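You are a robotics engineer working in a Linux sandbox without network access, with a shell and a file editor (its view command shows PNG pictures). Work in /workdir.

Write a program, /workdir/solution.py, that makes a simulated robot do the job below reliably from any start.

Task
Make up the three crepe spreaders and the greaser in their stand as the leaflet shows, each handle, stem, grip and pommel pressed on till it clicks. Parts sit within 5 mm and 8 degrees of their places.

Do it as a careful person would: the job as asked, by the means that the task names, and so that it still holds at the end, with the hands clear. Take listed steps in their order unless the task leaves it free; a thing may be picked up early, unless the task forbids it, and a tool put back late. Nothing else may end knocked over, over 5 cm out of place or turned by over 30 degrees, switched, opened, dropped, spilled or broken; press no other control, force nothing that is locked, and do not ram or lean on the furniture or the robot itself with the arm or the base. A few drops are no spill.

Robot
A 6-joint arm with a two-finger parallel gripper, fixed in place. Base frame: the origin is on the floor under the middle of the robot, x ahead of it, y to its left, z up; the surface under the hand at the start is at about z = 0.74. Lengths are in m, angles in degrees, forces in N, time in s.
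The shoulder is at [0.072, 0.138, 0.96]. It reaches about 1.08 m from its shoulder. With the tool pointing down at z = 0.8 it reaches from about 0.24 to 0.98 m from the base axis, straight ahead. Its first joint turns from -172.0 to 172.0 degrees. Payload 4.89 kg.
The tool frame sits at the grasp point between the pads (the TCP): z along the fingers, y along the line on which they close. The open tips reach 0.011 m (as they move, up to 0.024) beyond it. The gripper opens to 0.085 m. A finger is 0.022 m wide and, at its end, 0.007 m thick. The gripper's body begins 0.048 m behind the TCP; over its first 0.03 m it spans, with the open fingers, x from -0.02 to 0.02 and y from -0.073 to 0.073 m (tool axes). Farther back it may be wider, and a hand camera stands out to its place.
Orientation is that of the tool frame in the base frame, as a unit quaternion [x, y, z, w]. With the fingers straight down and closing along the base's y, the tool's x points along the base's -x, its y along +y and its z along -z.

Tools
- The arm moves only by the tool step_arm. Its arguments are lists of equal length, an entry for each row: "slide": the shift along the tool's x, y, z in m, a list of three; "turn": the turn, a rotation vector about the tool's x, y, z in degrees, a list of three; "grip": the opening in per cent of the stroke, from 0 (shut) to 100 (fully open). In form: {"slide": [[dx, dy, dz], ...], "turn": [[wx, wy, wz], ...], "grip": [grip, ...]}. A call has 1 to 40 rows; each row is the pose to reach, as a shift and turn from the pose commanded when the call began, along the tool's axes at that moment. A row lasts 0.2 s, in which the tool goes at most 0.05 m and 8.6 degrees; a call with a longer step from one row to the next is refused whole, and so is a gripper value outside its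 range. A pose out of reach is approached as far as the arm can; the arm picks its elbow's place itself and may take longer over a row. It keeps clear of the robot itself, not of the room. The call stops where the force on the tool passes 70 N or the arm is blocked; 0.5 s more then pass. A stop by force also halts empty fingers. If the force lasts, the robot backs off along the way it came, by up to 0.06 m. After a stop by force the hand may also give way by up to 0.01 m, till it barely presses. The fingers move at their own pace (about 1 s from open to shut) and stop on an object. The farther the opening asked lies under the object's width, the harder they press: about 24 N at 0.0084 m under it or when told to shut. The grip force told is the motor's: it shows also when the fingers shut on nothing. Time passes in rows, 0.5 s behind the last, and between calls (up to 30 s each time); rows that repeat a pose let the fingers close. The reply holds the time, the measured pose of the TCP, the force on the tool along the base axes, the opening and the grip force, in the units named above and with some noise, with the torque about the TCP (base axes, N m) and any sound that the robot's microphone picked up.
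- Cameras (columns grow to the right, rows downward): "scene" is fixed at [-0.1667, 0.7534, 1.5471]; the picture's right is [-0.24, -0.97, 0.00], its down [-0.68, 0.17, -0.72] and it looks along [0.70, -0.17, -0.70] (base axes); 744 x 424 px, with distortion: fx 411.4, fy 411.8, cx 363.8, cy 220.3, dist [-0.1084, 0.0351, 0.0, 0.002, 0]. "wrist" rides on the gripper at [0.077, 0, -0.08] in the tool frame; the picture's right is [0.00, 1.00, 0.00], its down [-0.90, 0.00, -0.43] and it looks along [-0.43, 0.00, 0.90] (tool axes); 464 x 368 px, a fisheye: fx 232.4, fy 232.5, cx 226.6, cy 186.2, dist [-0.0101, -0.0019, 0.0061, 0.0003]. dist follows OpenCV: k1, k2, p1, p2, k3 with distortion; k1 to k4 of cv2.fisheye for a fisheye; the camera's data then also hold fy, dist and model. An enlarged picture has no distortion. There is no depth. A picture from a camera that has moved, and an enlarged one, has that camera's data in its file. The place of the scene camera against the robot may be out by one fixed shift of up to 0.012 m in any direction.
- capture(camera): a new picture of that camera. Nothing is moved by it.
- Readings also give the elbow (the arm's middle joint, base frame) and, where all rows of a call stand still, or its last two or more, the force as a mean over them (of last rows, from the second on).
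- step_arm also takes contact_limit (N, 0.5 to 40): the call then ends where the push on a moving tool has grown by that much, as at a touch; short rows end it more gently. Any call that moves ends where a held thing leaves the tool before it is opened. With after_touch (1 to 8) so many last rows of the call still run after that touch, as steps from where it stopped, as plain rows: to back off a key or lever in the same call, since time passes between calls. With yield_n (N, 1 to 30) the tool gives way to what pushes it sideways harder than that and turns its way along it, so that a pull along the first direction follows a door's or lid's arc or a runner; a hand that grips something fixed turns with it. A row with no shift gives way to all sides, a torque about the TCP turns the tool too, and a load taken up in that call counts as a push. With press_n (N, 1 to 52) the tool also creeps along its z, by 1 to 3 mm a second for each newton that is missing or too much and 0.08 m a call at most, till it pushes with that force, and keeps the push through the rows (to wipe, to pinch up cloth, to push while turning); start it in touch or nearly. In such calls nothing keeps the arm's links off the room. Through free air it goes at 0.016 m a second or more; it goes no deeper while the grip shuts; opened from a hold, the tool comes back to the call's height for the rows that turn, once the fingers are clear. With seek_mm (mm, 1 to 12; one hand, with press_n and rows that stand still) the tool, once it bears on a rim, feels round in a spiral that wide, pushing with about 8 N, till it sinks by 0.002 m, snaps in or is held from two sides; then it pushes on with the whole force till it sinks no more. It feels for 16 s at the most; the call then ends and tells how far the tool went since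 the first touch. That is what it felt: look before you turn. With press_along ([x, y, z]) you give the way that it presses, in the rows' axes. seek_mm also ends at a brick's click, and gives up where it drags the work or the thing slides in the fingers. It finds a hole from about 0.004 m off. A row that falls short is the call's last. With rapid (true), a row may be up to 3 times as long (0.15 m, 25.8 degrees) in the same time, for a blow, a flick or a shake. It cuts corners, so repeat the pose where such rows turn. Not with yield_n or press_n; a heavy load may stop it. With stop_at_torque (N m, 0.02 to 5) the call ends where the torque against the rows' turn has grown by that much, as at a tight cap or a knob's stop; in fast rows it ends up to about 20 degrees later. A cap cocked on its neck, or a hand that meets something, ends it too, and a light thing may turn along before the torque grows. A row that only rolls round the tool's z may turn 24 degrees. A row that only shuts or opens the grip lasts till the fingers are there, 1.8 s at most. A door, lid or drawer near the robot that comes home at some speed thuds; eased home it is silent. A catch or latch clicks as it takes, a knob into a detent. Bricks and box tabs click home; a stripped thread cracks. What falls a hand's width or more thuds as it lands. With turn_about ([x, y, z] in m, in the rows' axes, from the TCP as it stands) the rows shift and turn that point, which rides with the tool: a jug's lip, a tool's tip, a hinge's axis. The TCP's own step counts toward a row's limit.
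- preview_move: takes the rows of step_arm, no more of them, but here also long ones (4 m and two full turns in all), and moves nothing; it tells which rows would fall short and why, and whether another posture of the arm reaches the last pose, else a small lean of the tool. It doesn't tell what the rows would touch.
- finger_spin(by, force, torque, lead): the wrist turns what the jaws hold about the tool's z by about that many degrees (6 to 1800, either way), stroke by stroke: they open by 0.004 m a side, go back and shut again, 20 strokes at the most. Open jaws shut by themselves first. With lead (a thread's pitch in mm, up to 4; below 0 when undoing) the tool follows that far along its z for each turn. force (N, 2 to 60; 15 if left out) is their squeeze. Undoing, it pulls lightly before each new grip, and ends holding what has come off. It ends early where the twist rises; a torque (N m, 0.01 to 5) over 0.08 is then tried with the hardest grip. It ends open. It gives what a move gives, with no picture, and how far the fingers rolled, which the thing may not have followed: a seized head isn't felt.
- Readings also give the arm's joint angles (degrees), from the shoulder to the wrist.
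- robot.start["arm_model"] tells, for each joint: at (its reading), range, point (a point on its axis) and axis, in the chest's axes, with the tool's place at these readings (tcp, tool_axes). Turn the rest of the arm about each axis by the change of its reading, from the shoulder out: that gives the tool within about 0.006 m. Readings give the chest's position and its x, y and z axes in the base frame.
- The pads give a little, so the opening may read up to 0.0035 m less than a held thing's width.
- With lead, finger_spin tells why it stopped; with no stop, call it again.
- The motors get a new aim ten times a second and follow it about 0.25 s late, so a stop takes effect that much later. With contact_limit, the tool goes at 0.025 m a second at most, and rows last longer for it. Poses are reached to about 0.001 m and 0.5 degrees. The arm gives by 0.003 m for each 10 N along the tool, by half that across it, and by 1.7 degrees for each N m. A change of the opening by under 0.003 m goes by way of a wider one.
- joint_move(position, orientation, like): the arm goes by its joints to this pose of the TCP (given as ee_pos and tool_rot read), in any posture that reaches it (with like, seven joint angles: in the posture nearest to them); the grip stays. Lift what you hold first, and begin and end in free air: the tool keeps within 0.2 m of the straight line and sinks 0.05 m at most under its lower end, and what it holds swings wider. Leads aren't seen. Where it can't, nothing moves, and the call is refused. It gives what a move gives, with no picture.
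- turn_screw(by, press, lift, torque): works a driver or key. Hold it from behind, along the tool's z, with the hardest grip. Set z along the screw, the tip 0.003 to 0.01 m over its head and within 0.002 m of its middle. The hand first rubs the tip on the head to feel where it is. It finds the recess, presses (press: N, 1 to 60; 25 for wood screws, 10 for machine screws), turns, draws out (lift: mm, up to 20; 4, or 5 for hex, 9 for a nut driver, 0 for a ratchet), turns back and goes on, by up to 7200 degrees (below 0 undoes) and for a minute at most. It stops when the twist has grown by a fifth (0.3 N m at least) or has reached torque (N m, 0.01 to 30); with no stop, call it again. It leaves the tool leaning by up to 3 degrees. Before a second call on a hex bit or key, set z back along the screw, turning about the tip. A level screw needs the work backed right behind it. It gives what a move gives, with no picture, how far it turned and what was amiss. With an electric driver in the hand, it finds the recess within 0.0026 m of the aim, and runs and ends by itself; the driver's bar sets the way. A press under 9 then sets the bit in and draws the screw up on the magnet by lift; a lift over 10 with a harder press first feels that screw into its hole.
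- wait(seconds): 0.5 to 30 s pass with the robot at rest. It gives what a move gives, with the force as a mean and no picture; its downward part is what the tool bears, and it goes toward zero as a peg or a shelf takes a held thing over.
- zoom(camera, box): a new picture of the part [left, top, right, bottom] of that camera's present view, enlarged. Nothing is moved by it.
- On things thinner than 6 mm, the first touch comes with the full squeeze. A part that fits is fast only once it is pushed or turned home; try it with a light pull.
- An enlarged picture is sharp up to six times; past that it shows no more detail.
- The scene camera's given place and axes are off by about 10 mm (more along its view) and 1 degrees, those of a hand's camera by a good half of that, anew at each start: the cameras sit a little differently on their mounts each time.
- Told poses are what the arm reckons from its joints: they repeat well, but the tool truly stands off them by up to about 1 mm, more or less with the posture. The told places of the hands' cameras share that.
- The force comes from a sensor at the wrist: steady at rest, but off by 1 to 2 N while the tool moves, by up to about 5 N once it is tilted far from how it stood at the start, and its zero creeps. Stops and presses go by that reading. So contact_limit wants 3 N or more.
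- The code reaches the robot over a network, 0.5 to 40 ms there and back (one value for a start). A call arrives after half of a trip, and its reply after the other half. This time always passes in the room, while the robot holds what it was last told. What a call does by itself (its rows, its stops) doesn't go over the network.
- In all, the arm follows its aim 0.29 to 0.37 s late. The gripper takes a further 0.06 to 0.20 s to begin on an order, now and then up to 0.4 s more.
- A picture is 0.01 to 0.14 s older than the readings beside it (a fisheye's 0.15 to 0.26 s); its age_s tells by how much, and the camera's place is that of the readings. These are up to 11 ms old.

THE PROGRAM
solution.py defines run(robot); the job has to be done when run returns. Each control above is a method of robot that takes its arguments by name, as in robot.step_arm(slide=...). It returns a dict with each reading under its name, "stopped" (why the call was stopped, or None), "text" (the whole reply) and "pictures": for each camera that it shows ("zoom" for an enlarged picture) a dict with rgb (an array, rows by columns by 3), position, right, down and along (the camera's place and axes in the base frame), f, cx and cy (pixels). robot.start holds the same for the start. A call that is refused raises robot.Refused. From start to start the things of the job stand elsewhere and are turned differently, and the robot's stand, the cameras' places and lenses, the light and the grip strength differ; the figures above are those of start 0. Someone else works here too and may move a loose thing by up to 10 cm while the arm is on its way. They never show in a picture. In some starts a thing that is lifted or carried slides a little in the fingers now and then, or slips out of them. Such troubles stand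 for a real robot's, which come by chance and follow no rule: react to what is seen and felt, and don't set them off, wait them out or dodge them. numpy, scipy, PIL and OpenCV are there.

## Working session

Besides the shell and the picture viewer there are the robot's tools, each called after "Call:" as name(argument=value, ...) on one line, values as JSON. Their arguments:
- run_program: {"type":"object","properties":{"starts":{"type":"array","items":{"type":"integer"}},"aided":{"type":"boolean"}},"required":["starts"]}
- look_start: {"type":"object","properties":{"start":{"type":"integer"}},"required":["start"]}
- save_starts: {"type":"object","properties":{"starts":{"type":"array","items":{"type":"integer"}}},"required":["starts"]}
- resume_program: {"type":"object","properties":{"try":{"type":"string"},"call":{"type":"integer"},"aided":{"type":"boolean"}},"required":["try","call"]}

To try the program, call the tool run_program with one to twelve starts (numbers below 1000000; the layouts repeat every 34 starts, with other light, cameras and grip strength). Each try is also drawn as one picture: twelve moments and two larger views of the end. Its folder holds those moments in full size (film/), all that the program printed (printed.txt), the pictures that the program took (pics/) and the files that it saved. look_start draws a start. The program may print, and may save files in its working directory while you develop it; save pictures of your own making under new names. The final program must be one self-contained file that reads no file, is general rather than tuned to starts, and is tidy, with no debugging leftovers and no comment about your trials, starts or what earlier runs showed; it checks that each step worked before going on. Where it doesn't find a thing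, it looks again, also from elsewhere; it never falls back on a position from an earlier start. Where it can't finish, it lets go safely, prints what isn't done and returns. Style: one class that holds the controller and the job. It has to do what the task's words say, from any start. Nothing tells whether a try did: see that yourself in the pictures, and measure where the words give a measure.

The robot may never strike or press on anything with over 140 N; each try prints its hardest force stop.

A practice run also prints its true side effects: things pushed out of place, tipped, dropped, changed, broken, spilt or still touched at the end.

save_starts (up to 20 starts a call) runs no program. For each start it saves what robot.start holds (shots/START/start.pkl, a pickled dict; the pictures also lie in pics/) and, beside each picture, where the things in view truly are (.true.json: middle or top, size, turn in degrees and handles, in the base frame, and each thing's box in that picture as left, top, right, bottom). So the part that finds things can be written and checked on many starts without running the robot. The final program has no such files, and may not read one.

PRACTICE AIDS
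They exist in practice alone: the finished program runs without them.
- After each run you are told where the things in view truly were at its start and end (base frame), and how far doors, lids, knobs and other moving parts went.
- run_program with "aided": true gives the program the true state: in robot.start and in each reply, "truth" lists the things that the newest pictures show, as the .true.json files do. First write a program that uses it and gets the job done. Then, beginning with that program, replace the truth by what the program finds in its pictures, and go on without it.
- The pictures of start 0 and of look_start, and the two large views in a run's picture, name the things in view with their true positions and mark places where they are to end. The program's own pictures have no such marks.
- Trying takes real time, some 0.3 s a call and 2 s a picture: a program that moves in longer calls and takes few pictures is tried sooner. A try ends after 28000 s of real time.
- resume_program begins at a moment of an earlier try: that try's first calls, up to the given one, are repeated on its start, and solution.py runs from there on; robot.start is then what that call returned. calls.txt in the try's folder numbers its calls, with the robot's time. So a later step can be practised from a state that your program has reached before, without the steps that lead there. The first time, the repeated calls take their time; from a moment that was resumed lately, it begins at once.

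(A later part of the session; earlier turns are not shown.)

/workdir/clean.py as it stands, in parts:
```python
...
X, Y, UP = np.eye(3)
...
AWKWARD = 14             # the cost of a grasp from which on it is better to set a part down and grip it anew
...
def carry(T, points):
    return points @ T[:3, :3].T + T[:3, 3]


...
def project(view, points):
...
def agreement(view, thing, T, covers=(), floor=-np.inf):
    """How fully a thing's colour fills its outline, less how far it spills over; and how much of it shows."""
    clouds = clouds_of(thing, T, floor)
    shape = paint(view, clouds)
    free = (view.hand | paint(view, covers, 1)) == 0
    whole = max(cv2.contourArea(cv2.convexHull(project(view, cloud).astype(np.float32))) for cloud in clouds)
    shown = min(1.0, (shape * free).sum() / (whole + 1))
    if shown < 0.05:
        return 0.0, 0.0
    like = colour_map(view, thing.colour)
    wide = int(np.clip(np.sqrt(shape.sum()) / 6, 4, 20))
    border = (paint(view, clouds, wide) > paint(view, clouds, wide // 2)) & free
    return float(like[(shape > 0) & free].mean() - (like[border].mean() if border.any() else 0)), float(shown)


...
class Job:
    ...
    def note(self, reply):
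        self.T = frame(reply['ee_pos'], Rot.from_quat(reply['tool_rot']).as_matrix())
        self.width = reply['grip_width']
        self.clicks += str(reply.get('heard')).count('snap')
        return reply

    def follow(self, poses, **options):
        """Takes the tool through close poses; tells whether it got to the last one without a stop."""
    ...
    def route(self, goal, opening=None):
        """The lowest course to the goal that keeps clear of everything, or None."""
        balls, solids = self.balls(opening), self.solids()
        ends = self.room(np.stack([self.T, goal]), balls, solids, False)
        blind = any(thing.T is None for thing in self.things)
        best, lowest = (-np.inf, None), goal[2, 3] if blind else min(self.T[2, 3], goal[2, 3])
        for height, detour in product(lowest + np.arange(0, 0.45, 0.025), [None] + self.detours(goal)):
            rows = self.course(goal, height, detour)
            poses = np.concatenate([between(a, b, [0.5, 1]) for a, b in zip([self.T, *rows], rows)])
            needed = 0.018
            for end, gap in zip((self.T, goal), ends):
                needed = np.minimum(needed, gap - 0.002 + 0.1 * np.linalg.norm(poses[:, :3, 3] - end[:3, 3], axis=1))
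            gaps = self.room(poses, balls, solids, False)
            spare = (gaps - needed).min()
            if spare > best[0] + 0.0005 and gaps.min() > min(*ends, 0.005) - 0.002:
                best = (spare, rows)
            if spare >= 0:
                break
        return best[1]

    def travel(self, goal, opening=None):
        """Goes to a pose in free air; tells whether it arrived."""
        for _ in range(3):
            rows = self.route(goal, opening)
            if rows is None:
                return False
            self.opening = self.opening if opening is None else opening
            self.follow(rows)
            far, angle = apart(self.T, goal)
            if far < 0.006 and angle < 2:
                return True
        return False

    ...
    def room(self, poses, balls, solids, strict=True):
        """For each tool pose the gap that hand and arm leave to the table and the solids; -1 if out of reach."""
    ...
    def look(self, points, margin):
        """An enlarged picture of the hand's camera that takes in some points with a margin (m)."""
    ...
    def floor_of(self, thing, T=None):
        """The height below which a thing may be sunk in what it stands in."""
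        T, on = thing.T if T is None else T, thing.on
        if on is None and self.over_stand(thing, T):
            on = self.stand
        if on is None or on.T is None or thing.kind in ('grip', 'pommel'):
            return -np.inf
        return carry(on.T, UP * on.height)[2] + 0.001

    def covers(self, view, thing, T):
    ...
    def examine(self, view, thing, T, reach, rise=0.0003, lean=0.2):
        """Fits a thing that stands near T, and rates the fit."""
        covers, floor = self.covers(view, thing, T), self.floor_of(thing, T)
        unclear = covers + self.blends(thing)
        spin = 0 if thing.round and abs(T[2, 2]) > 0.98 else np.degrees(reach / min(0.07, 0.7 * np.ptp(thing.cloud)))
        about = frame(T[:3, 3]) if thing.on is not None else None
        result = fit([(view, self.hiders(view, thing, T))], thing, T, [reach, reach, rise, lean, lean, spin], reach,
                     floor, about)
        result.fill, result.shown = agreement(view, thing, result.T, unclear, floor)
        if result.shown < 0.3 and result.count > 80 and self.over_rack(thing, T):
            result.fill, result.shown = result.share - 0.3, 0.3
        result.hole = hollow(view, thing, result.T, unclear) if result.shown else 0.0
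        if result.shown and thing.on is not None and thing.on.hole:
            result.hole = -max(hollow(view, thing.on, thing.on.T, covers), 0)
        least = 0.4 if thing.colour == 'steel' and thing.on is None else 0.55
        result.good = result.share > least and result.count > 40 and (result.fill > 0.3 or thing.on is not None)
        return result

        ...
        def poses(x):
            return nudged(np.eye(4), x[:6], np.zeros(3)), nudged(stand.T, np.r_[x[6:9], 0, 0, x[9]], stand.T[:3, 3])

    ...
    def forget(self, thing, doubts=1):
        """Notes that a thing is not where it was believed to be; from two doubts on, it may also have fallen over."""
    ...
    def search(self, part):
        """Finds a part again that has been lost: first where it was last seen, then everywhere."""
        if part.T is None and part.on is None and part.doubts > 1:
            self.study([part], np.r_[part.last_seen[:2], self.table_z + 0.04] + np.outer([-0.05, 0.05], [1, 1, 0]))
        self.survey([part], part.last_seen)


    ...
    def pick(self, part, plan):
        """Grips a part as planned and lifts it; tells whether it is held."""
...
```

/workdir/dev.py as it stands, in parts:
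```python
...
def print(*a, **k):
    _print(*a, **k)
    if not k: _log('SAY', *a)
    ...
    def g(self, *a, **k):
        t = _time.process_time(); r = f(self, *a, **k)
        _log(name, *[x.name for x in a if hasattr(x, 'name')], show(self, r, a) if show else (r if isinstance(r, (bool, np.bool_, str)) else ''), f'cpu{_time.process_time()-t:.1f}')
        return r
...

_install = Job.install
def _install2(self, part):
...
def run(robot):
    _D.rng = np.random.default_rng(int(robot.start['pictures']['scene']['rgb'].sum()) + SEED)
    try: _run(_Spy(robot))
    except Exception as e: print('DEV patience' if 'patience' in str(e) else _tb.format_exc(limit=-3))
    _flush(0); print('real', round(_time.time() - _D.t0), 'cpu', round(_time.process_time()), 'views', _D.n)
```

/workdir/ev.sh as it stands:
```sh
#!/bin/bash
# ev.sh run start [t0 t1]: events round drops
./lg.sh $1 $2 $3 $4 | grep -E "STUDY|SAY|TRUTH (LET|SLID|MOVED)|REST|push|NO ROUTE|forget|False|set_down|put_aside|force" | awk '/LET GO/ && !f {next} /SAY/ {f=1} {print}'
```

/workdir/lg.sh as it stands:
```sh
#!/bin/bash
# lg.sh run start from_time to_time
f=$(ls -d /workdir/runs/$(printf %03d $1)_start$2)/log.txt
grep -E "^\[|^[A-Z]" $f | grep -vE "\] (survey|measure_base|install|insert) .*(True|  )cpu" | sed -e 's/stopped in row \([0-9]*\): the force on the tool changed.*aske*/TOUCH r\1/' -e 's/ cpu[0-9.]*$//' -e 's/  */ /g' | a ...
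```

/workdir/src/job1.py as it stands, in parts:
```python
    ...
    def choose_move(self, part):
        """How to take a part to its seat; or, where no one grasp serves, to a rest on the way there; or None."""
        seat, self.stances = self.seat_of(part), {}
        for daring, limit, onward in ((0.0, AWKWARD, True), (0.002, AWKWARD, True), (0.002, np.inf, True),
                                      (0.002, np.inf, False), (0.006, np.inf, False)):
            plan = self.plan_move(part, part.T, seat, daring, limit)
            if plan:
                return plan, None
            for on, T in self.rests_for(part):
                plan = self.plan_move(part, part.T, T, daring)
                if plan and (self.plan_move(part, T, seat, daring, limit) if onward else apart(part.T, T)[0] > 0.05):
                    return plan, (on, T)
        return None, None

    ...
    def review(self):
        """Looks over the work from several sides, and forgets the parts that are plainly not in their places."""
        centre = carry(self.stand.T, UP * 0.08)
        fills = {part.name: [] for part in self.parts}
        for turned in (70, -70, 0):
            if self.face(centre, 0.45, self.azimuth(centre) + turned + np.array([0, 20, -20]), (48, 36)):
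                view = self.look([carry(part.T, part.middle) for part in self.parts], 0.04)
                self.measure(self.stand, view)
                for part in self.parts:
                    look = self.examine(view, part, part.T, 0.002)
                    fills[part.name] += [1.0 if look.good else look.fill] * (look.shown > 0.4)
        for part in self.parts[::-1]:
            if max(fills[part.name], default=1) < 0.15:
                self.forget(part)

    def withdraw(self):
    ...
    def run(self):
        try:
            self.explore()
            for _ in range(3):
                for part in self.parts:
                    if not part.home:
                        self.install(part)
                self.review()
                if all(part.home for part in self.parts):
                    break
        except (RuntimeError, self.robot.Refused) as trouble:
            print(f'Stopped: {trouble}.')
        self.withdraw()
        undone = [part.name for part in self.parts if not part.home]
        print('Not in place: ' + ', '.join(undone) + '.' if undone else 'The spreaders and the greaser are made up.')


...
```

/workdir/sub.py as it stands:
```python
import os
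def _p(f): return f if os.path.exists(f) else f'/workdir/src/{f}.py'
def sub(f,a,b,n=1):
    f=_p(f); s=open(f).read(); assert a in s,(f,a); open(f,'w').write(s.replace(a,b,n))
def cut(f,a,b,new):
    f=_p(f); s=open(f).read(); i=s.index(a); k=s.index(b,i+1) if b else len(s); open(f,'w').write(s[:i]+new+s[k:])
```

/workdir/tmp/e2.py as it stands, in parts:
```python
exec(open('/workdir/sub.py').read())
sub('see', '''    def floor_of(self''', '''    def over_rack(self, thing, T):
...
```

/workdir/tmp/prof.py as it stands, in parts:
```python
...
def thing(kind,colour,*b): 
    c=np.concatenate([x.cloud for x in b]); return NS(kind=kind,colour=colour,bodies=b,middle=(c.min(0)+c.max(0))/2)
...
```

View /workdir/tmp/m.png

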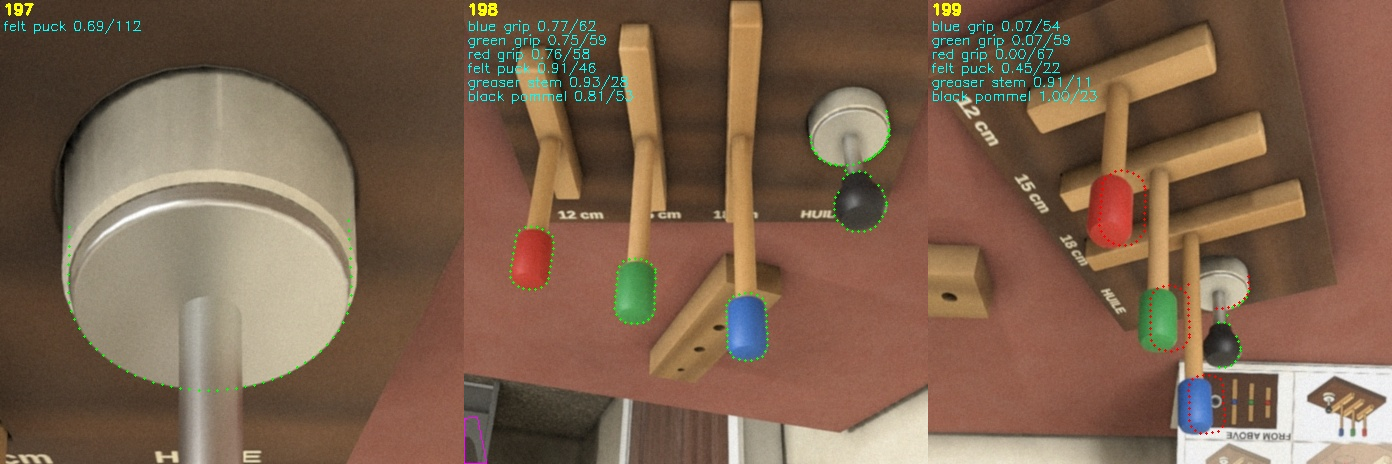

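```bash
cd /workdir && grep -h "calibrate" runs/018_start*/log.txt | cut -c1-150; ./lg.sh 18 68 0 58 | grep "fit stand" | cut -c1-130; ./lg.sh 18 68 878 1161 | grep -vE "fit (stand)" | cut -c1-150 | grep -vE "fit black pommel 0.[0-5]" | head -120
```

```text
[53s c20] calibrate [ 7.08  5.75 -7.42] [0.06 0.15 0.19] stand [542.8 437.2 739. ] y39.8 l0.0 cpu0.6
[51s c20] calibrate [ 0.42  3.87 -6.77] [ 0.15 -0.54 -0.43] stand [551.1 494.8 740.3] y-44.7 l0.0 cpu0.6
[54s c22] calibrate [  0.47  -3.75 -10.93] [-0.31 -0.01  0.98] stand [608.6 283.9 738.7] y133.7 l0.0 cpu0.6
[56s c20] calibrate [ 9.2  -0.75 -3.29] [-0.34 -0.18 -0.16] stand [ 777.4 -332.7  739.7] y-134.6 l0.0 cpu0.6
[52s c20] calibrate [-5.11  1.64 -4.65] [-0.54 -0.24 -0.13] stand [605.5 487.9 740.1] y-51.1 l0.0 cpu0.6
[52s c20] calibrate [1.28 1.99 4.2 ] [-0.2   0.2   0.34] stand [456.  425.7 739.9] y133.5 l0.0 cpu0.6
[53s c20] calibrate [-0.23  7.59  1.3 ] [0.33 0.24 0.63] stand [542.8 545.5 740.8] y68.3 l0.0 cpu0.6
[56s c22] calibrate [ 2.06 -2.25 -0.13] [-0.4  -0.78  0.  ] stand [623.2 515.8 740.1] y-43.2 l0.0 cpu0.6
[6s c4] v2 fit stand 0.98/396 [542. 540.2 738.9] y68.7 l0.4 d[ 0.69 -0.93 -1.1 ] a1.4 err[-2.13 -3.84 -1.1 ]
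[14s c8] v4 fit stand 0.99/366 [542. 541.3 736.9] y68.6 l0.4 d[ 0.97 3.85 -3.09] a0.4 err[-2.14 -2.77 -3.09]
[21s c10] v5 fit stand 0.98/366 [547.8 542.9 738.2] y68.5 l0.9 d[-0.99 1.86 -1.83] a1.0 err[ 3.67 -1.34 -1.83]
[26s c12] v6 fit stand 0.99/396 [547.8 548.4 739.3] y68.7 l0.9 d[-0.21 0.67 -0.7 ] a0.9 err[ 3.83 4.14 -0.7 ]
[34s c14] v7 fit stand 0.93/396 [541.9 540.1 739.3] y68.8 l0.4 d[-2.94 0.97 -0.68] a0.4 err[-2.17 -3.94 -0.68]
[42s c16] v8 fit stand 0.99/392 [541. 551.2 739.3] y68.8 l0.9 d[-1.23 1.44 -0.68] a0.9 err[-2.78 7.09 -0.68]
[47s c18] v9 fit stand 0.98/366 [536.8 545.5 736.5] y68.5 l0.7 d[ 2.3 -0.69 -3.51] a0.7 err[-7.02 1.56 -3.51]
[53s c20] v10 fit stand 0.99/396 [540.8 539.9 739. ] y68.7 l0.7 d[-1.38 -0.32 -0.96] a0.7 err[-3.41 -4.14 -0.96]
[878s c428] STUDY v142 black pommel [625.38 717.33 757.44] up [0.88 0. 0.48] on None err [-0.62 2.33 1.44]
[878s c428] survey 
[878s c428] survey 
[878s c428] choose_move black pommel cost 13.3 w0.033 pick [621. 718.6 772.4] y163.8 l178.6 put [566.2 647.9 860.8] y-51.8 l120.0 
[888s c431] v146 fit black pommel 0.70/221 [641.2 710. 749.7] y-22.9 l61.5 d[ 2.61 -1.75 0.02] a6.7 err[1.99 0.59 1.47]
[895s c435] pick black pommel True
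[895s c436] v147 fit black pommel 0.74/137 [641.7 711.1 798.2] y-23.0 l60.7 d[ 0.12 0.51 -0.9 ] a0.8 err[1.51 0.6 0.17]
[895s c436] v147 fit black pommel 0.78/123 [637. 712.8 808.1] y-22.9 l61.9 d[-4.69 2.36 8.75] a0.4 err[-3.3 2.45 9.82]
[895s c436] v147 fit black pommel 0.69/139 [642.3 710.8 796.2] y-23.1 l59.7 d[0.94 0.18 5.41] a1.8 err[ 2.33 0.27 -1.52]
[895s c436] v147 fit black pommel 0.77/123 [636.9 712.9 808.2] y-22.9 l61.8 d[-4.75 2.37 0.83] a0.3 err[-3.37 2.46 9.89]
[895s c436] v147 fit black pommel 0.77/124 [637.1 712.8 808.2] y-22.9 l62.3 d[-4.65 2.38 8.74] a0.8 err[-3.26 2.47 9.81]
[895s c436] v147 fit black pommel 0.65/143 [643.4 710.3 795. ] y-23.1 l61.8 d[ 1.73 -0.22 11.7 ] a0.3 err[ 3.12 -0.14 -3.23]
[895s c436] v147 fit black pommel 0.62/120 [635.7 713.4 813.6] y-22.7 l66.2 d[-6.49 3.09 -2.85] a4.7 err[-5.1 3.17 14.22]
[895s c436] gauge_hold True hold [-18. 1.11 24.97] axis [ 49.29 -0.07 -29.21]
[908s c439] v148 fit black pommel 0.75/140 [585.1 622.6 868.3] y128.3 l0.5 d[-0.12 0.01 -0.96] a0.0 err[-0.88 -0.28 -2.35]
[908s c439] v148 fit black pommel 0.72/126 [580.8 628.2 877.3] y128.3 l3.2 d[-3.81 4.76 7.98] a3.6 err[-4.57 4.47 6.6 ]
[908s c439] v148 fit black pommel 0.75/140 [585.2 622.5 868.1] y128.3 l0.6 d[-0.03 -0.07 6.82] a0.1 err[-0.79 -0.36 -2.56]
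[908s c439] v148 fit black pommel 0.74/140 [585.1 622.7 868.4] y128.3 l0.4 d[-0.16 0.05 -8.87] a0.1 err[-0.92 -0.24 -2.26]
[908s c439] v148 fit black pommel 0.72/128 [580.3 628.8 876.9] y128.3 l6.0 d[-3.83 4.75 7.51] a6.3 err[-4.59 4.47 6.12]
[908s c439] gauge_hold True hold [-18.46 1.54 26.03] axis [ 49.19 -0.12 -29.38]
[908s c440] v149 fit felt puck 0.92/216 [572.1 639. 762.4] y68.2 l0.1 d[-0.85 -0.31 -0.86] a0.1 err[-0.91 1.01 1.41]
[908s c440] measure_base black pommel True
[916s c446] [565.3 649.5 875.7] y-52.3 l120.6 F [1.3, -1.2, 1.7] w 0.0332 TOUCH r11 
[918s c447] [565.5 649.8 875.7] y-52.1 l120.9 F [1.1, -1.1, 2.2] w 0.0332 TOUCH r5 
[920s c450] v150 fit felt puck 1.00/58 [571.8 639.4 762.1] y68.2 l0.1 d[-0.28 0.31 -0.3 ] a0.0 err[-1.19 1.32 1.11]
[920s c450] v150 fit felt puck 0.64/56 [571.9 639.1 769.2] y68.2 l0.1 d[-0.23 0.11 -0.19] a0.0 err[-1.14 1.12 8.22]
[920s c450] sticks black pommel False
[920s c450] press black pommel False off [ 0.19 0.83 23.6 ]
[923s c453] v151 fit black pommel 0.71/140 [584.7 624.6 868.8] y128.4 l0.5 d[-0.13 0.78 0.02] a0.1 err[-1.27 -0.3 -2.86]
[923s c453] v151 fit black pommel 0.71/140 [584.9 624.5 868.7] y128.4 l0.7 d[-0.07 0.72 7.91] a0.4 err[-1.21 -0.36 -2.97]
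[923s c453] v151 fit black pommel 0.71/139 [584.7 624.5 868.9] y128.4 l0.6 d[-0.19 0.8 -7.85] a0.3 err[-1.33 -0.28 -2.73]
[923s c453] v151 fit black pommel 0.75/129 [580. 630.6 877.4] y128.4 l5.9 d[-3.8 5.48 8.55] a6.1 err[-4.93 4.4 5.67]
[923s c453] gauge_hold True hold [-18.44 1.53 26.13] axis [ 49.08 -0.06 -29.57]
[923s c454] v152 fit felt puck 0.88/198 [572.1 639.3 762.1] y68.2 l0.1 d[-0.02 0.21 -0.31] a0.0 err[-0.93 1.22 1.11]
[923s c454] measure_base black pommel True
[931s c460] [565.2 650.5 875.9] y-51.3 l120.9 F [1.8, -0.7, 1.6] w 0.0332 TOUCH r11 
[933s c461] [565.3 650.7 875.8] y-51.3 l120.9 F [1.7, -1.3, 2.3] w 0.0332 TOUCH r5 
[935s c464] v153 fit felt puck 1.00/52 [571.7 639.4 762. ] y68.2 l0.1 d[-0.4 0.12 -0.15] a0.0 err[-1.33 1.34 0.96]
[935s c464] v153 fit felt puck 0.58/52 [571.7 639.2 768.9] y68.2 l0.2 d[-0.35 -0.09 -0.22] a0.0 err[-1.28 1.14 7.89]
[935s c464] sticks black pommel False
[935s c464] press black pommel False off [-0.2 1.99 23.52]
[938s c467] v154 fit black pommel 0.71/140 [583.7 624.4 868.3] y128.0 l0.2 d[-0.09 0.83 -0.2 ] a0.1 err[-1.33 -0.62 -2.34]
[938s c467] v154 fit black pommel 0.71/140 [583.7 624.3 868.2] y128.0 l0.2 d[-0.03 0.79 7.67] a0.2 err[-1.27 -0.67 -2.46]
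[938s c467] v154 fit black pommel 0.71/140 [583.6 624.4 868.4] y128.0 l0.2 d[-0.14 0.85 -8.09] a0.1 err[-1.38 -0.6 -2.23]
[938s c467] v154 fit black pommel 0.76/115 [578.6 630.6 876.1] y128.0 l8.7 d[-3.62 5.16 7.35] a8.7 err[-4.85 3.7 5.22]
[938s c467] gauge_hold True hold [-18.36 1.49 26.22] axis [ 48.99 -0.02 -29.72]
[938s c468] v155 fit felt puck 0.89/201 [571.9 639.4 761.9] y68.2 l0.2 d[-0.16 0.1 -0.17] a0.0 err[-1.09 1.32 0.94]
[938s c468] measure_base black pommel True
[946s c474] [563.1 653.3 875.7] y-51.3 l121.1 F [1.5, -0.9, 1.8] w 0.0332 TOUCH r10 
[948s c475] [563.2 653.4 875.6] y-51.7 l120.9 F [1.2, -1.0, 3.1] w 0.0332 TOUCH r5 
[951s c479] v156 fit felt puck 1.00/51 [571.8 639.3 762. ] y68.2 l0.2 d[-0.11 -0.08 0.06] a0.0 err[-1.2 1.24 1. ]
[951s c479] v156 fit felt puck 0.58/50 [571.8 639.2 768.7] y68.2 l0.2 d[-0.1 -0.21 -0.19] a0.0 err[-1.19 1.12 7.75]
[951s c479] sticks black pommel False
[951s c479] press black pommel False off [ 0.13 1.65 23.1 ]
[954s c482] v157 fit black pommel 0.70/138 [584.7 624.9 867.3] y128.3 l0.3 d[0.09 1.3 0.09] a0.1 err[-1.35 -0.12 -2.36]
[954s c482] v157 fit black pommel 0.70/138 [584.8 624.7 867.4] y128.3 l0.8 d[0.06 1.27 0.16] a0.8 err[-1.39 -0.15 -2.28]
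[954s c482] v157 fit black pommel 0.73/138 [585.2 624.3 866.9] y128.3 l1.9 d[0.22 1.09 7.7 ] a1.8 err[-1.22 -0.33 -2.75]
[954s c482] v157 fit black pommel 0.71/139 [584.6 624.9 867.4] y128.3 l0.3 d[-0.02 1.32 -7.76] a0.1 err[-1.46 -0.1 -2.2 ]
[954s c482] v157 fit black pommel 0.71/129 [579.6 631. 875.5] y128.3 l7.5 d[-3.67 5.7 8.11] a7.5 err[-5.11 4.28 5.66]
[954s c482] gauge_hold True hold [-18.28 1.55 26.11] axis [ 48.92 0.07 -29.83]
[954s c483] v158 fit felt puck 0.91/203 [572.2 639.3 761.8] y68.2 l0.2 d[ 0.23 -0.04 -0.09] a0.0 err[-0.86 1.29 0.85]
[954s c483] measure_base black pommel True
[962s c489] [567.7 648.2 875.6] y-51.0 l121.4 F [1.5, -0.7, 2.0] w 0.0332 TOUCH r11 
[963s c490] [567.6 648.4 875.5] y-51.4 l121.0 F [1.3, -0.5, 2.1] w 0.0332 TOUCH r5 
[964s c492] v159 fit felt puck 1.00/65 [571.8 639.2 761.8] y68.2 l0.2 d[-0.33 -0.09 -0.02] a0.0 err[-1.19 1.2 0.83]
[964s c492] v159 fit felt puck 0.56/63 [571.9 639.1 768.8] y68.2 l0.2 d[-0.26 -0.26 -0.04] a0.0 err[-1.12 1.03 7.8 ]
[964s c492] sticks black pommel False
[964s c492] press black pommel False off [-0.08 1.18 22.86]
[967s c495] v160 fit black pommel 0.71/140 [584.5 623.6 867.5] y128.5 l0.3 d[-0.2 0.73 0.03] a0.1 err[-1.48 -0.45 -2.12]
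[967s c495] v160 fit black pommel 0.71/140 [584.4 623.7 867.5] y128.5 l0.7 d[-0.23 0.75 -0.01] a0.6 err[-1.51 -0.43 -2.16]
[967s c495] v160 fit black pommel 0.71/140 [584.5 623.6 867.4] y128.5 l0.3 d[-0.16 0.7 7.94] a0.1 err[-1.44 -0.47 -2.21]
[967s c495] v160 fit black pommel 0.71/139 [584.4 623.6 867.7] y128.5 l0.3 d[-0.28 0.78 -7.81] a0.2 err[-1.56 -0.4 -1.95]
[967s c495] v160 fit black pommel 0.74/129 [579.3 630. 876. ] y128.5 l8.5 d[-3.92 5.29 8.28] a8.5 err[-5.2 4.11 6.13]
[967s c495] gauge_hold True hold [-18.36 1.45 26.33] axis [ 48.87 0.14 -29.92]
[967s c496] v161 fit felt puck 0.89/220 [572. 639.3 761.8] y68.2 l0.2 d[-0.15 -0.06 -0.04] a0.0 err[-1.01 1.23 0.81]
[967s c496] measure_base black pommel True
[975s c502] [563.4 649.3 875.6] y-51.6 l121.5 F [1.1, -0.8, 2.5] w 0.0332 TOUCH r11 
[977s c503] [563.5 649.3 875.6] y-51.7 l121.5 F [1.3, -1.2, 2.5] w 0.0332 TOUCH r6 
[981s c508] v162 fit felt puck 1.00/56 [571.8 639.2 762.1] y68.2 l0.2 d[-0.18 -0.03 0.32] a0.0 err[-1.19 1.2 1.13]
[981s c508] v162 fit felt puck 0.78/41 [571.9 639.1 768.8] y68.2 l0.2 d[-0.1 -0.14 -0.01] a0.0 err[-1.12 1.09 7.8 ]
[981s c508] sticks black pommel False
[981s c508] press black pommel False off [ 0.2 1.45 24. ]
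[984s c511] v163 fit black pommel 0.72/139 [583.7 624.2 867.7] y128.1 l0.3 d[-0.29 0.7 0.06] a0.1 err[-1.28 -0.82 -2.91]
[984s c511] v163 fit black pommel 0.73/140 [583.6 624.5 867.7] y128.1 l0.9 d[-0.34 0.76 0.05] a0.9 err[-1.33 -0.76 -2.91]
[984s c511] v163 fit black pommel 0.73/139 [583.8 624.2 867.7] y128.1 l0.4 d[-0.27 0.68 7.99] a0.1 err[-1.26 -0.84 -2.97]
[984s c511] v163 fit black pommel 0.73/139 [583.7 624.3 867.9] y128.1 l0.4 d[-0.36 0.75 -7.78] a0.1 err[-1.35 -0.77 -2.74]
[984s c511] v163 fit black pommel 0.71/129 [578.9 630.4 876.3] y128.1 l7.0 d[-3.88 5.29 8.52] a7.0 err[-4.87 3.77 5.55]
[984s c511] gauge_hold True hold [-18.31 1.47 26.31] axis [ 48.84 0.23 -29.97]
[984s c512] v164 fit felt puck 0.92/208 [572. 639.2 762. ] y68.2 l0.2 d[ 0.02 -0.1 0.15] a0.0 err[-1. 1.13 0.96]
[984s c512] measure_base black pommel True
[992s c518] [566.4 651.1 875.8] y-51.7 l121.5 F [1.4, -0.8, 1.8] w 0.0332 TOUCH r11 
[994s c519] [566.6 651.4 875.7] y-51.0 l121.5 F [1.9, -0.5, 3.5] w 0.0332 TOUCH r5 
[996s c522] v165 fit felt puck 1.00/55 [571.9 639.2 761.9] y68.2 l0.2 d[-0.14 0.03 -0.1 ] a0.0 err[-1.14 1.16 0.86]
[996s c522] v165 fit felt puck 0.60/55 [571.9 639. 769.1] y68.2 l0.2 d[-0.08 -0.13 0.16] a0.0 err[-1.08 1. 8.12]
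[996s c522] sticks black pommel False
[996s c522] press black pommel False off [-0.37 0.9 23.28]
[998s c525] v166 fit black pommel 0.74/136 [583.9 623.9 868. ] y128.1 l0.4 d[-0.12 1.01 0.21] a0.1 err[-1.06 -1.01 -2.69]
[998s c525] v166 fit black pommel 0.64/135 [583.5 624.4 868.4] y128.0 l1.0 d[-0.35 1.22 0.64] a1.0 err[-1.3 -0.8 -2.25]
[998s c525] v166 fit black pommel 0.72/137 [584.1 623.7 867.8] y128.1 l1.0 d[-0.05 0.93 8.07] a0.9 err[-0.99 -1.09 -2.82]
[998s c525] v166 fit black pommel 0.73/137 [583.8 623.9 868.2] y128.1 l0.5 d[-0.21 1.06 -7.58] a0.2 err[-1.15 -0.96 -2.47]
[998s c525] v166 fit black pommel 0.72/126 [579.2 629.9 876.5] y128.0 l6.6 d[-3.63 5.56 8.62] a6.6 err[-4.58 3.54 5.73]
[998s c525] gauge_hold True hold [-18.26 1.48 26.26] axis [ 48.77 0.26 -30.08]
[998s c526] v167 fit felt puck 0.92/212 [572.1 639.3 761.9] y68.2 l0.2 d[ 0.11 0.13 -0.04] a0.0 err[-0.89 1.26 0.92]
[998s c526] measure_base black pommel True
[1007s c532] [562. 655. 876.2] y-51.2 l121.4 F [1.0, -1.1, 2.1] w 0.0324 TOUCH r9 
[1008s c533] [561.9 654.8 876.2] y-51.1 l121.5 F [1.4, -0.6, 2.8] w 0.0324 TOUCH r5 
[1009s c535] v168 fit felt puck 1.00/39 [572. 639.4 761.9] y68.2 l0.2 d[-0.09 0.11 -0.03] a0.0 err[-0.97 1.37 0.89]
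[1009s c535] v168 fit felt puck 0.92/26 [572.1 639.3 768.8] y68.2 l0.2 d[-0.08 -0. -0.09] a0.0 err[-0.97 1.26 7.84]
[1009s c535] sticks black pommel False
[1009s c535] press black pommel False off [ 0.22 0.83 23.05]
[1012s c538] v169 fit black pommel 0.68/136 [585.1 623.6 867.1] y128.0 l0.4 d[ 0.23 0.41 -0.52] a0.3 err[-0.95 -0.43 -2.58]
[1012s c538] v169 fit black pommel 0.66/125 [581.1 628.9 876. ] y128.0 l3.5 d[-3.17 4.95 8.34] a3.1 err[-4.36 4.12 6.28]
[1012s c538] v169 fit black pommel 0.68/136 [585.9 622.9 866.5] y128.0 l2.9 d[0.54 0.34 6.87] a3.2 err[-0.64 -0.49 -3.18]
[1012s c538] v169 fit black pommel 0.70/135 [585.5 623.3 867.1] y128.0 l2.0 d[ 0.33 0.51 -8.53] a2.3 err[-0.85 -0.32 -2.59]
[1012s c538] v169 fit black pommel 0.69/121 [580.2 630.2 875. ] y128.0 l9.2 d[-3.05 4.99 7.18] a8.8 err[-4.24 4.15 5.13]
[1012s c538] gauge_hold True hold [-18.3 1.86 27.16] axis [ 48.58 0.31 -30.39]
[1012s c539] v170 fit felt puck 0.90/210 [572.3 639.5 761.7] y68.2 l0.2 d[ 0.22 0.15 -0.21] a0.0 err[-0.67 1.41 0.72]
[1012s c539] measure_base black pommel True
[1020s c545] [569.5 646.3 876.4] y-50.5 l122.1 F [1.2, -1.0, 1.5] w 0.0324 TOUCH r11 
[1022s c546] [569.6 646.5 876.3] y-50.4 l122.1 F [1.7, -1.0, 2.8] w 0.0324 TOUCH r5 
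```

```bash
cd /workdir && cat > tmp/sf.py <<'E'
import glob,re,numpy as np,collections
rows=[]
for f in sorted(glob.glob('/workdir/runs/01[2-8]_start*/log.txt')):
    if '018_start69' in f: continue
    cal=False; L=open(f).read().split('\n')
    for i,l in enumerate(L):
        if 'calibrate' in l: cal=True
        m=re.search(r'v(\d+) fit stand ([\d.]+)/(\d+).*d\[(.*?)\] a([\d.]+) err\[(.*?)\]',l)
        if m and cal:
            e=np.array(m[6].split(),float); d=np.array(m[4].split(),float)
            nxt=next((x for x in L[i+1:] if re.search(r'measure_base|review',x)),'')
            rows.append((float(m[2]),int(m[3]),np.hypot(*e[:2]),np.hypot(*d[:2]),'review' if 'review' in nxt else nxt.split('measure_base')[-1].split()[1] if nxt else '?',f[14:25],m[1]))
for k in sorted({r[4] for r in rows}):
    for lo,hi in ((0,.55),(.55,.7),(.7,.8),(.8,.9),(.9,1.01)):
        s=[r for r in rows if r[4]==k and lo<=r[0]<hi]
        if s: print(k,lo,len(s),'count',np.percentile([r[1] for r in s],[0,50]),'err',np.percentile([r[2] for r in s],[50,90,100]).round(1),'d',np.percentile([r[3] for r in s],[50,90,100]).round(1))
E
python tmp/sf.py; cat tmp/st_after.txt | wc -l
```

```text
bar 0.9 175 count [ 78. 207.] err [0.8 1.4 2. ] d [0.4 0.7 1.4]
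grip 0.55 24 count [49. 50.] err [0.3 0.4 0.5] d [0.2 0.4 0.9]
grip 0.7 7 count [50. 50.] err [0.4 0.4 0.5] d [0.3 0.3 0.4]
handle 0 4 count [2.  3.5] err [0.5 0.6 0.6] d [0. 0. 0.]
handle 0.55 2 count [47.  47.5] err [1.1 1.1 1.1] d [0.1 0.1 0.2]
handle 0.8 2 count [33. 33.] err [0.7 0.7 0.7] d [0.2 0.2 0.2]
handle 0.9 3 count [109. 124.] err [0.6 1.  1. ] d [0.2 1.  1.2]
pommel 0.55 2 count [58.  58.5] err [4.2 4.2 4.2] d [1.3 1.4 1.4]
pommel 0.7 2 count [59. 61.] err [6.3 7.3 7.5] d [3.5 4.4 4.7]
puck 0.7 5 count [40. 57.] err [0.9 2.7 2.7] d [1.1 1.3 1.4]
puck 0.8 14 count [30.  60.5] err [1.2 2.5 3.3] d [1.2 2.1 2.6]
puck 0.9 40 count [27.  52.5] err [0.9 1.6 2.8] d [1. 2. 3.]
review 0.55 2 count [51. 52.] err [4.8 7.4 8.1] d [1.2 1.3 1.4]
review 0.7 2 count [ 95. 102.] err [5.7 7.1 7.5] d [4.5 4.9 5. ]
review 0.8 8 count [46.  73.5] err [1.4 2.3 2.5] d [2.8 3.8 4.2]
review 0.9 18 count [30. 58.] err [0.9 2.  3.3] d [0.6 2.8 4.8]
225
```

```bash
cd /workdir && ./ev.sh 18 53 | tail -22; echo; ./ev.sh 18 45 | tail -32; echo; ./ev.sh 18 52 | tail -22
```

```text
[673s c261] TRUTH MOVED long handle [696. 719. 746.] [699. 716. 753.]
[675s c262] TRUTH MOVED long handle [699. 716. 753.] [700. 715. 746.]
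[675s c262] forget long handle 
[692s c268] STUDY v104 long handle [699.67 715.42 746.43] up [ 1. -0. 0.] on None err [-0.33 0.42 0.43]
[692s c268] choose_move long handle NO GRASP False
[710s c271] TRUTH MOVED long handle [700. 715. 746.] [681. 718. 755.]
[712s c272] TRUTH MOVED long handle [681. 718. 755.] [679. 718. 746.]
[712s c272] forget long handle 
[728s c278] STUDY v107 long handle [678.86 717.91 746.43] up [1. 0. 0.] on None err [-0.14 -0.09 0.43]
[728s c278] choose_move long handle cost 15.4 w0.013 pick [677.9 718.3 766.7] y-23.2 l135.0 put [707.2 461.2 836.2] y-134.6 l135.0 REST rack [0. 0. 1.
[777s c296] TRUTH LET GO long handle [722. 475. 835.] [ 13. 13. 174.]
[777s c296] forget long handle 
[777s c296] set_down rack True
[802s c304] STUDY v116 long handle [721.27 475.14 835.12] up [-0. 0. 1.] on rack err [-0.73 0.14 0.12]
[843s c323] TRUTH SLID long handle [ 0.73 0.86 -4.29]
[847s c325] TRUTH LET GO long handle [437. 439. 867.] [ 13. 13. 174.]
[864s c335] TRUTH SLID medium handle [ 11.52 -323.32 145.33]
[864s c335] forget medium handle 
[864s c335] SAY The medium handle slipped out of the fingers.
[873s c336] TRUTH LET GO medium handle [508. 36. 746.] [ 13. 13. 149.]
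[904s c348] SAY Traceback (most recent call last):
[904s c348] SAY real 1038 cpu 95 views 133

[524s c256] forget blue grip 
[595s c269] STUDY v97 blue grip [613.3 518.74 772.67] up [ 0.99 -0. -0.14] on None err [0.3 0.74 0.67]
[595s c269] choose_move blue grip cost 21.2 w0.023 pick [619.1 520.3 790.3] y-165.4 l165.8 put [471.1 637.3 767.1] y-122.8 l157.5 REST None [-1. 0. 0.
[595s c269] shove blue grip False
[638s c276] forget blue grip 
[638s c276] pick blue grip False
[675s c289] STUDY v106 blue grip [613.47 518.86 772.38] up [ 0.99 0. -0.12] on None err [0.47 0.86 0.38]
[675s c289] choose_move blue grip cost 21.6 w0.023 pick [619.7 520.5 789.9] y-165.5 l164.2 put [471.1 637.3 767.1] y-122.8 l157.5 REST None [-1. 0. 0.
[675s c289] shove blue grip False
[718s c296] forget blue grip 
[718s c296] pick blue grip False
[755s c309] STUDY v115 blue grip [613.39 518.91 772.37] up [ 0.99 0. -0.14] on None err [0.39 0.91 0.37]
[755s c309] choose_move blue grip cost 21.5 w0.023 pick [619.3 520.4 790. ] y-165.5 l165.4 put [471.1 637.3 767.1] y-122.8 l157.5 REST None [-1. 0. 0.
[755s c309] shove blue grip False
[798s c316] forget blue grip 
[798s c316] pick blue grip False
[836s c329] STUDY v124 blue grip [613.38 518.84 772.43] up [ 0.99 0. -0.15] on None err [0.38 0.84 0.43]
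[836s c329] choose_move blue grip cost 21.4 w0.023 pick [619.1 520.4 790.1] y-165.0 l166.1 put [471.1 637.3 767.1] y-122.8 l157.5 REST None [-1. 0. 0.
[836s c329] shove blue grip False
[878s c336] forget blue grip 
[878s c336] pick blue grip False
[916s c349] STUDY v133 blue grip [613.26 519.13 772.71] up [ 0.99 -0. -0.15] on None err [0.26 1.13 0.71]
[916s c349] choose_move blue grip cost 21.1 w0.023 pick [619. 520.7 790.4] y-165.0 l165.9 put [471.1 637.3 767.1] y-122.8 l157.5 REST None [-1. 0. 0.]
[916s c349] shove blue grip False
[958s c355] forget blue grip 
[958s c355] pick blue grip False
[996s c368] STUDY v141 blue grip [613.1 518.38 770.89] up [ 0.99 -0. -0.12] on None err [ 0.1 0.38 -1.11]
[996s c368] choose_move blue grip NO GRASP False
[996s c368] shove blue grip False
[996s c368] forget blue grip 
[1066s c380] SAY DEV patience
[1066s c380] SAY real 1380 cpu 255 views 151

[385s c207] STUDY v70 short handle [891.36 297.82 838.12] up [ 0. -0. -1.] on None err [ 0.36 -0.18 0.12]
[385s c207] choose_move short handle cost 15.7 w0.013 pick [871.3 295.3 803.2] y-172.7 l135.0 put [899.8 135.5 766.9] y96.8 l135.0 REST None [-1. 0. 0
[397s c208] TRUTH MOVED short handle [891. 298. 838.] [1208. 281. 747.]
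[397s c209] forget short handle 
[397s c209] pick short handle False
[406s c210] TRUTH MOVED short handle [1208. 281. 747.] [1256. 282. 746.]
[421s c216] STUDY v74 short handle none
[467s c233] STUDY v80 short handle none
[512s c246] STUDY v86 short handle none
[512s c246] STUDY v92 short handle none
[549s c256] STUDY v93 short handle none
[593s c269] STUDY v97 short handle none
[651s c287] STUDY v106 short handle none
[696s c300] STUDY v112 short handle none
[726s c307] STUDY v118 short handle none
[783s c326] STUDY v124 short handle none
[818s c335] STUDY v130 short handle none
[818s c335] STUDY v134 short handle none
[865s c350] STUDY v135 short handle none
[913s c363] STUDY v141 short handle none
[926s c364] SAY DEV patience
[926s c364] SAY real 1054 cpu 77 views 146
```

```bash
cd /workdir && cat > tmp/slips.py <<'E'
import glob,re,sys
for f in sorted(glob.glob('/workdir/runs/*_start*/log.txt')):
    L=[l for l in open(f) if l.startswith('[')]
    for i,l in enumerate(L):
        if 'SAY The' in l and 'slipped' in l and not any('DEV DROP' in x for x in L[max(0,i-6):i]):
            name=re.search('The (.*) slipped',l)[1]
            pk=next((x for x in L[i::-1] if 'choose_move' in x),'')
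            last=next((x for x in L[i::-1] if re.search(r'\] (pick|gauge_hold|choose_move|press)',x)),'')
            land=next((x for x in L[i:] if 'LET GO '+name in x or ('STUDY' in x and 'none' not in x)),'')
            print(f[14:25],l.split()[0],name,'|',last.split()[0],last.split()[2],'| pick',re.search(r'pick (\[.*?\])',pk)[1],'| land',land.split(name)[-1].strip()[:42])
E
python tmp/slips.py; grep -h "fit stand" runs/01[2-8]*/log.txt | grep " v2 " | awk '{print $6}' | sort | head -5; paste -d'|' <(cut -c1-75 tmp/st_before.txt) <(cut -c1-75 tmp/st_after.txt) | python -c "
import sys,re,numpy as np
for l in sys.stdin:
    a,b=l.rstrip().split('|')
    def e(s):
        m=re.search(r'err \[(.*?)\]',s); return None if not m else round(float(np.linalg.norm(np.array(m[1].split(),float))),1)
    x,y=e(a),e(b)
    if (x is None)!=(y is None) or (x and abs(x-y)>1.5): print(a[:45],x,y)
"
```

```text
0.98/366
0.98/366
0.98/396
0.99/366
0.99/366
15 49 112 4 greaser stem near 0.03 err [-3.44 6.3 1.6
17 52 65 3 medium handle near 0.07 err [-0.03 1.6 13.2
17 52 113 3 short handle near 0.05 none true  None 1.3
17 52 117 4 short handle near 0.06 none true  None 1.3
17 52 125 6 short handle near 0.10 none true  None 1.3
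17 52 137 6 short handle near 0.19 none true  None 1.2
17 52 147 4 short handle near 0.06 none true  None 1.4
17 52 151 4 short handle near 0.09 none true  None 1.2
17 52 157 4 short handle near 0.06 none true  None 1.5
17 52 165 6 short handle near 0.15 none true  None 1.2
17 52 177 4 short handle near 0.09 none true  None 1.3
17 52 181 6 short handle near 0.13 none true  None 1.4
17 52 188 4 short handle near 0.05 none true  None 1.4Traceback (most recent call last):
  File "/workdir/tmp/slips.py", line 10, in <module>
    print(f[14:25],l.split()[0],name,'|',last.split()[0],last.split()[2],'| pick',re.search(r'pick (\[.*?\])',pk)[1],'| land',land.split(name)[-1].strip()[:42])
                                                                                  ~~~~~~~~~~~~~~~~~~~~~~~~~~~~~~~^^^
TypeError: 'NoneType' object is not subscriptable
```

```bash
cd /workdir && sed -i "s/re.search(r'pick (\\\\\[.\*?\\\\\])',pk)\[1\]/(re.search(r'pick (\\\\[.*?\\\\])',pk) or [0,'?'])[1]/" tmp/slips.py && python tmp/slips.py | cut -c1-170
```

```text
013_start2/ [118s medium bar | [103s press | pick ? | land [211. 803. 760.] [ 18. 150.  40.]
013_start2/ [479s black pommel | [476s gauge_hold | pick ? | land [483. 316. 755.] [34. 34. 33.]
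014_start41 [675s black pommel | [673s gauge_hold | pick [642.1 202.8 771.2] | land [535.  48. 755.] [34. 34. 33.]
015_start45 [103s long bar | [101s gauge_hold | pick [293.5 782.7 784.5] | land [294. 781. 760.] [ 18. 180.  40.]
015_start45 [361s blue grip | [358s gauge_hold | pick [699.1 160.8 769.4] | land [818. 105. 757.] [23. 23. 34.]
015_start45 [478s blue grip | [476s gauge_hold | pick [811.3  91.9 767.1] | land [811.  85. 751.] [23. 23. 34.]
015_start50 [504s long handle | [501s press | pick [854.3 270.4 919. ] | land [546. 316. 859.] [ 13.  13. 174.]
015_start50 [608s long handle | [604s gauge_hold | pick [317.2 401.6 766.6] | land [378. 460. 747.] [ 13.  13. 174.]
016_start44 [107s long bar | [103s gauge_hold | pick [133.4 762.4 785.1] | land [315. 704. 760.] [ 18. 180.  40.]
016_start47 [102s long bar | [99s gauge_hold | pick [203.7 703.6 786. ] | land [203. 701. 760.] [ 18. 180.  40.]
016_start47 [319s short bar | [316s gauge_hold | pick [450.9 708.5 786. ] | land [467. 664. 760.] [ 18. 120.  40.]
016_start50 [253s short bar | [248s gauge_hold | pick [375.2 709.5 785.2] | land [554. 565. 760.] [ 18. 120.  40.]
017_start44 [104s long bar | [86s choose_move | pick [133.4 762.3 785.1] | land [135. 759. 760.] [ 18. 180.  40.]
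017_start45 [599s green grip | [594s gauge_hold | pick [899.8 411.2 769.3] | land [898. 530. 758.] [23. 23. 34.]
017_start47 [455s green grip | [449s gauge_hold | pick [925.  500.1 770.2] | land [743. 530. 751.] [23. 23. 34.]
018_start50 [919s felt puck | [915s gauge_hold | pick [778.9 103.7 772.5] | land [777. 105. 754.] [55. 55. 28.]
```

```bash
cd /workdir && cat > tmp/direct.py <<'E'
import glob,re,sys
for f in sorted(glob.glob('/workdir/runs/01[4-9]_start*/log.txt')+glob.glob('/workdir/runs/02*_start*/log.txt')):
    if '018_start69' in f: continue
    L=[l for l in open(f) if l.startswith('[')]
    for i,l in enumerate(L):
        m=re.search(r'choose_move (.*) cost ([\d.]+) .*pick .* l([\d.]+) put .* l([\d.]+) ',l)
        if m and 'REST' not in l and (float(m[2])>3.5):
            out=''
            for x in L[i+1:]:
                if 'choose_move' in x: break
                if re.search(r'\] press',x): out+='T' if 'True' in x else 'f'
                if re.search(r'\] pick.*False',x): out+='(nopick)'
                if 'slipped' in x: out+='(slip)'
            print(m[1].split()[-1],m[2],'pick',round(180-float(m[3])),'put',round(180-float(m[4])),out,f[14:25],l.split()[0])
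E
python tmp/direct.py | sort | cut -c1-80
```

```text
bar 5.5 pick 52 put 38 T 017_start50 [270s
bar 8.3 pick 38 put 52 T 017_start45 [236s
bar 8.3 pick 38 put 52 T 018_start45 [231s
grip 11.4 pick 30 put 60 T 017_start47 [567s
grip 12.4 pick 30 put 60 T 015_start45 [539s
grip 15.8 pick 22 put 68 T 015_start43 [422s
grip 16.8 pick 17 put 68 (nopick) 016_start47 [800s
grip 20.0 pick 22 put 68 (nopick) 016_start47 [1023s
grip 20.0 pick 22 put 68 (nopick) 016_start47 [1134s
grip 20.3 pick 22 put 68 (nopick) 016_start47 [1254s
grip 20.3 pick 22 put 68 (nopick) 016_start47 [911s
grip 20.4 pick 22 put 68 (nopick) 016_start47 [1194s
grip 5.7 pick 38 put 38 T 014_start37 [383s
grip 7.9 pick 45 put 45 T 017_start45 [533s
grip 8.0 pick 45 put 45 T 018_start68 [528s
grip 8.1 pick 45 put 45 T 015_start44 [572s
grip 9.9 pick 45 put 45 T 016_start47 [693s
handle 10.1 pick 59 put 45 T 018_start48 [313s
handle 15.0 pick 22 put 68 T 017_start44 [421s
handle 15.6 pick 18 put 60 T 017_start50 [358s
handle 17.1 pick 38 put 52 T 016_start46 [384s
handle 18.1 pick 45 put 45 f 017_start53 [340s
handle 4.4 pick 45 put 45 ffffffff 016_start44 [443s
handle 4.6 pick 45 put 45 (nopick) 016_start50 [912s
handle 4.7 pick 45 put 45 T 018_start51 [480s
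handle 6.8 pick 35 put 30 T 018_start50 [462s
handle 7.0 pick 45 put 30 T 017_start47 [275s
handle 7.3 pick 45 put 45 T 017_start51 [242s
handle 7.8 pick 45 put 45 fT 017_start48 [441s
handle 8.3 pick 45 put 45 T 015_start50 [648s
handle 8.3 pick 45 put 45 T 018_start51 [375s
handle 8.3 pick 45 put 45 fffffffff 015_start50 [300s
handle 8.7 pick 45 put 45 T 017_start50 [461s
handle 8.7 pick 45 put 45 T 018_start50 [352s
handle 8.7 pick 49 put 60 fffffffff 016_start50 [593s
handle 8.8 pick 45 put 45 T 015_start44 [354s
handle 9.4 pick 45 put 45 T 015_start48 [373s
handle 9.7 pick 38 put 52 (slip) 015_start50 [590s
pommel 13.3 pick 1 put 60 fffffffff 018_start68 [878s
pommel 4.7 pick 61 put 8 T 017_start44 [764s
pommel 4.8 pick 60 put 8 T 015_start45 [870s
pommel 6.6 pick 38 put 30 T 018_start50 [1200s
pommel 7.0 pick 41 put 30 T 016_start46 [842s
pommel 7.7 pick 54 put 45 fffT 018_start68 [1104s
pommel 8.2 pick 35 put 45 ffT 017_start47 [1012s
stem 10.1 pick 50 put 60 T 014_start19 [658s
stem 16.9 pick 24 put 60 (nopick) 016_start43 [1061s
```

```bash
cd /workdir && cat > tmp/e3.py <<'E'
exec(open('/workdir/sub.py').read())
sub('job0', '''            needed = 0.018
            for end, gap in zip((self.T, goal), ends):
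                needed = np.minimum(needed, gap - 0.002 + 0.1 * np.linalg.norm(poses[:, :3, 3] - end[:3, 3], axis=1))
            gaps = self.room(poses, balls, solids, False)
            spare = (gaps - needed).min()
            if spare > best[0] + 0.0005 and gaps.min() > min(*ends, 0.005) - 0.002:
                best = (spare, rows)
            if spare >= 0:
                break
''', '''            wanted, least = 0.018, 0.003
            for end, gap in zip((self.T, goal), ends):
                off = poses - end
                wanted = np.minimum(wanted, gap - 0.002 + 0.1 * np.linalg.norm(off[:, :3, 3], axis=1))
                # A tight place is only entered or left straight from above.
                plumb = (abs(off[:, :2, 3]).max(1) < 0.002) & (abs(off[:, :3, :3]).max((1, 2)) < 0.02)
                least = np.where(plumb, np.minimum(least, gap - 0.002), least)
            gaps = self.room(poses, balls, solids, False)
            spare = (gaps - wanted).min()
            if spare > best[0] + 0.0005 and (gaps > least).all():
                best = (spare, rows)
            if best[0] >= 0:
                break
''')
sub('job0', '''            self.follow(rows)
            far, angle''', '''            self.follow(rows)
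            if self.bumped:
                raise RuntimeError('the arm ran into something that it had not seen')
            far, angle''')
sub('job0', '''        self.clicks += str''', '''        self.bumped = 'passed its limit' in str(reply.get('stopped'))
        self.clicks += str''')
sub('vision', "for cloud in clouds)\n    shown", "for cloud in clouds)\n    shown") if False else None
sub('detect', '''    whole = max(cv2.contourArea(cv2.convexHull(project(view, cloud).astype(np.float32))) for cloud in clouds)
    shown = min(1.0, (shape * free).sum() / (whole + 1))
''', '''    areas = [cv2.contourArea(cv2.convexHull(project(view, cloud).astype(np.float32))) for cloud in clouds]
    shown = min(1.0, (shape * free).sum() / max([1, *areas]))
''')
sub('see', '''        return carry(on.T, UP * on.height)[2] + 0.001
''', '''        return min(carry(on.T, UP * on.height)[2] + 0.001, carry(T, thing.cloud)[:, 2].max() - 0.005)
''')
sub('see', "least = 0.4 if thing.colour == 'steel' and thing.on is None else 0.55", "least = 0.8 if thing is self.stand else 0.4 if thing.colour == 'steel' and thing.on is None else 0.55")
sub('job1', '''        for daring, limit, onward in ((0.0, AWKWARD, True), (0.002, AWKWARD, True), (0.002, np.inf, True),
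''', '''        # The lean of a ball in the fingers is hard to see, so it is gripped squarely if it can be.
        awkward = AWKWARD / 2 if part.kind == 'pommel' else AWKWARD
        for daring, limit, onward in ((0.0, awkward, True), (0.002, awkward, True), (0.002, np.inf, True),
''')
sub('job1', '''                    look = self.examine(view, part, part.T, 0.002)
                    fills[part.name] += [1.0 if look.good else look.fill] * (look.shown > 0.4)
        for part in self.parts[::-1]:
            if max(fills[part.name], default=1) < 0.15:
                self.forget(part)
''', '''                    look = self.examine(view, part, part.T, 0.005)
                    if look.share > 0.6 and look.count > 20:
                        fills[part.name].append(1.0)
                    elif look.shown > 0.4:
                        fills[part.name].append(look.fill)
        for part in self.parts[::-1]:
            if max(fills[part.name], default=1) < 0.15 and not any(other.on is part for other in self.parts):
                self.forget(part)
''')
sub('job1', "except (RuntimeError, self.robot.Refused) as trouble:", "except Exception as trouble:")
sub('dev.py', "_install = Job.install", "_explore = Job.explore\ndef _trace(f):\n    def g(*a):\n        try: return f(*a)\n        except Exception as e:\n            if 'patience' in str(e): raise SystemExit\n            if type(e) is not RuntimeError: print(_tb.format_exc(limit=-3))\n            raise\n    return g\nfor _n in ('explore', 'install', 'review'): setattr(Job, _n, _trace(getattr(Job, _n)))\n_install = Job.install")
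sub('dev.py', "    except Exception as e: print('DEV patience' if 'patience' in str(e) else _tb.format_exc(limit=-3))", "    except SystemExit: print('DEV patience')\n    except Exception as e: print(_tb.format_exc(limit=-3))")
E
python tmp/e3.py && ./build.sh && grep -h "stopped in" runs/01[6-8]*/log.txt | sed 's/.*stopped in row [0-9]*: //' | cut -c1-40 | sed 's/[0-9]\+/N/g' | sort | uniq -c; grep -n "def withdraw" -A 12 src/job1.py | head -3
```

```text
1966 solution.py
    422 the force on the tool changed by as much
     18 the force on the tool passed its limit a
      7 the held thing left the tool; the comman
368:    def withdraw(self):
369-        """Lowers and lets go of anything that is still held, and takes the hand well away from the work."""
370-        if self.held is not None:
```

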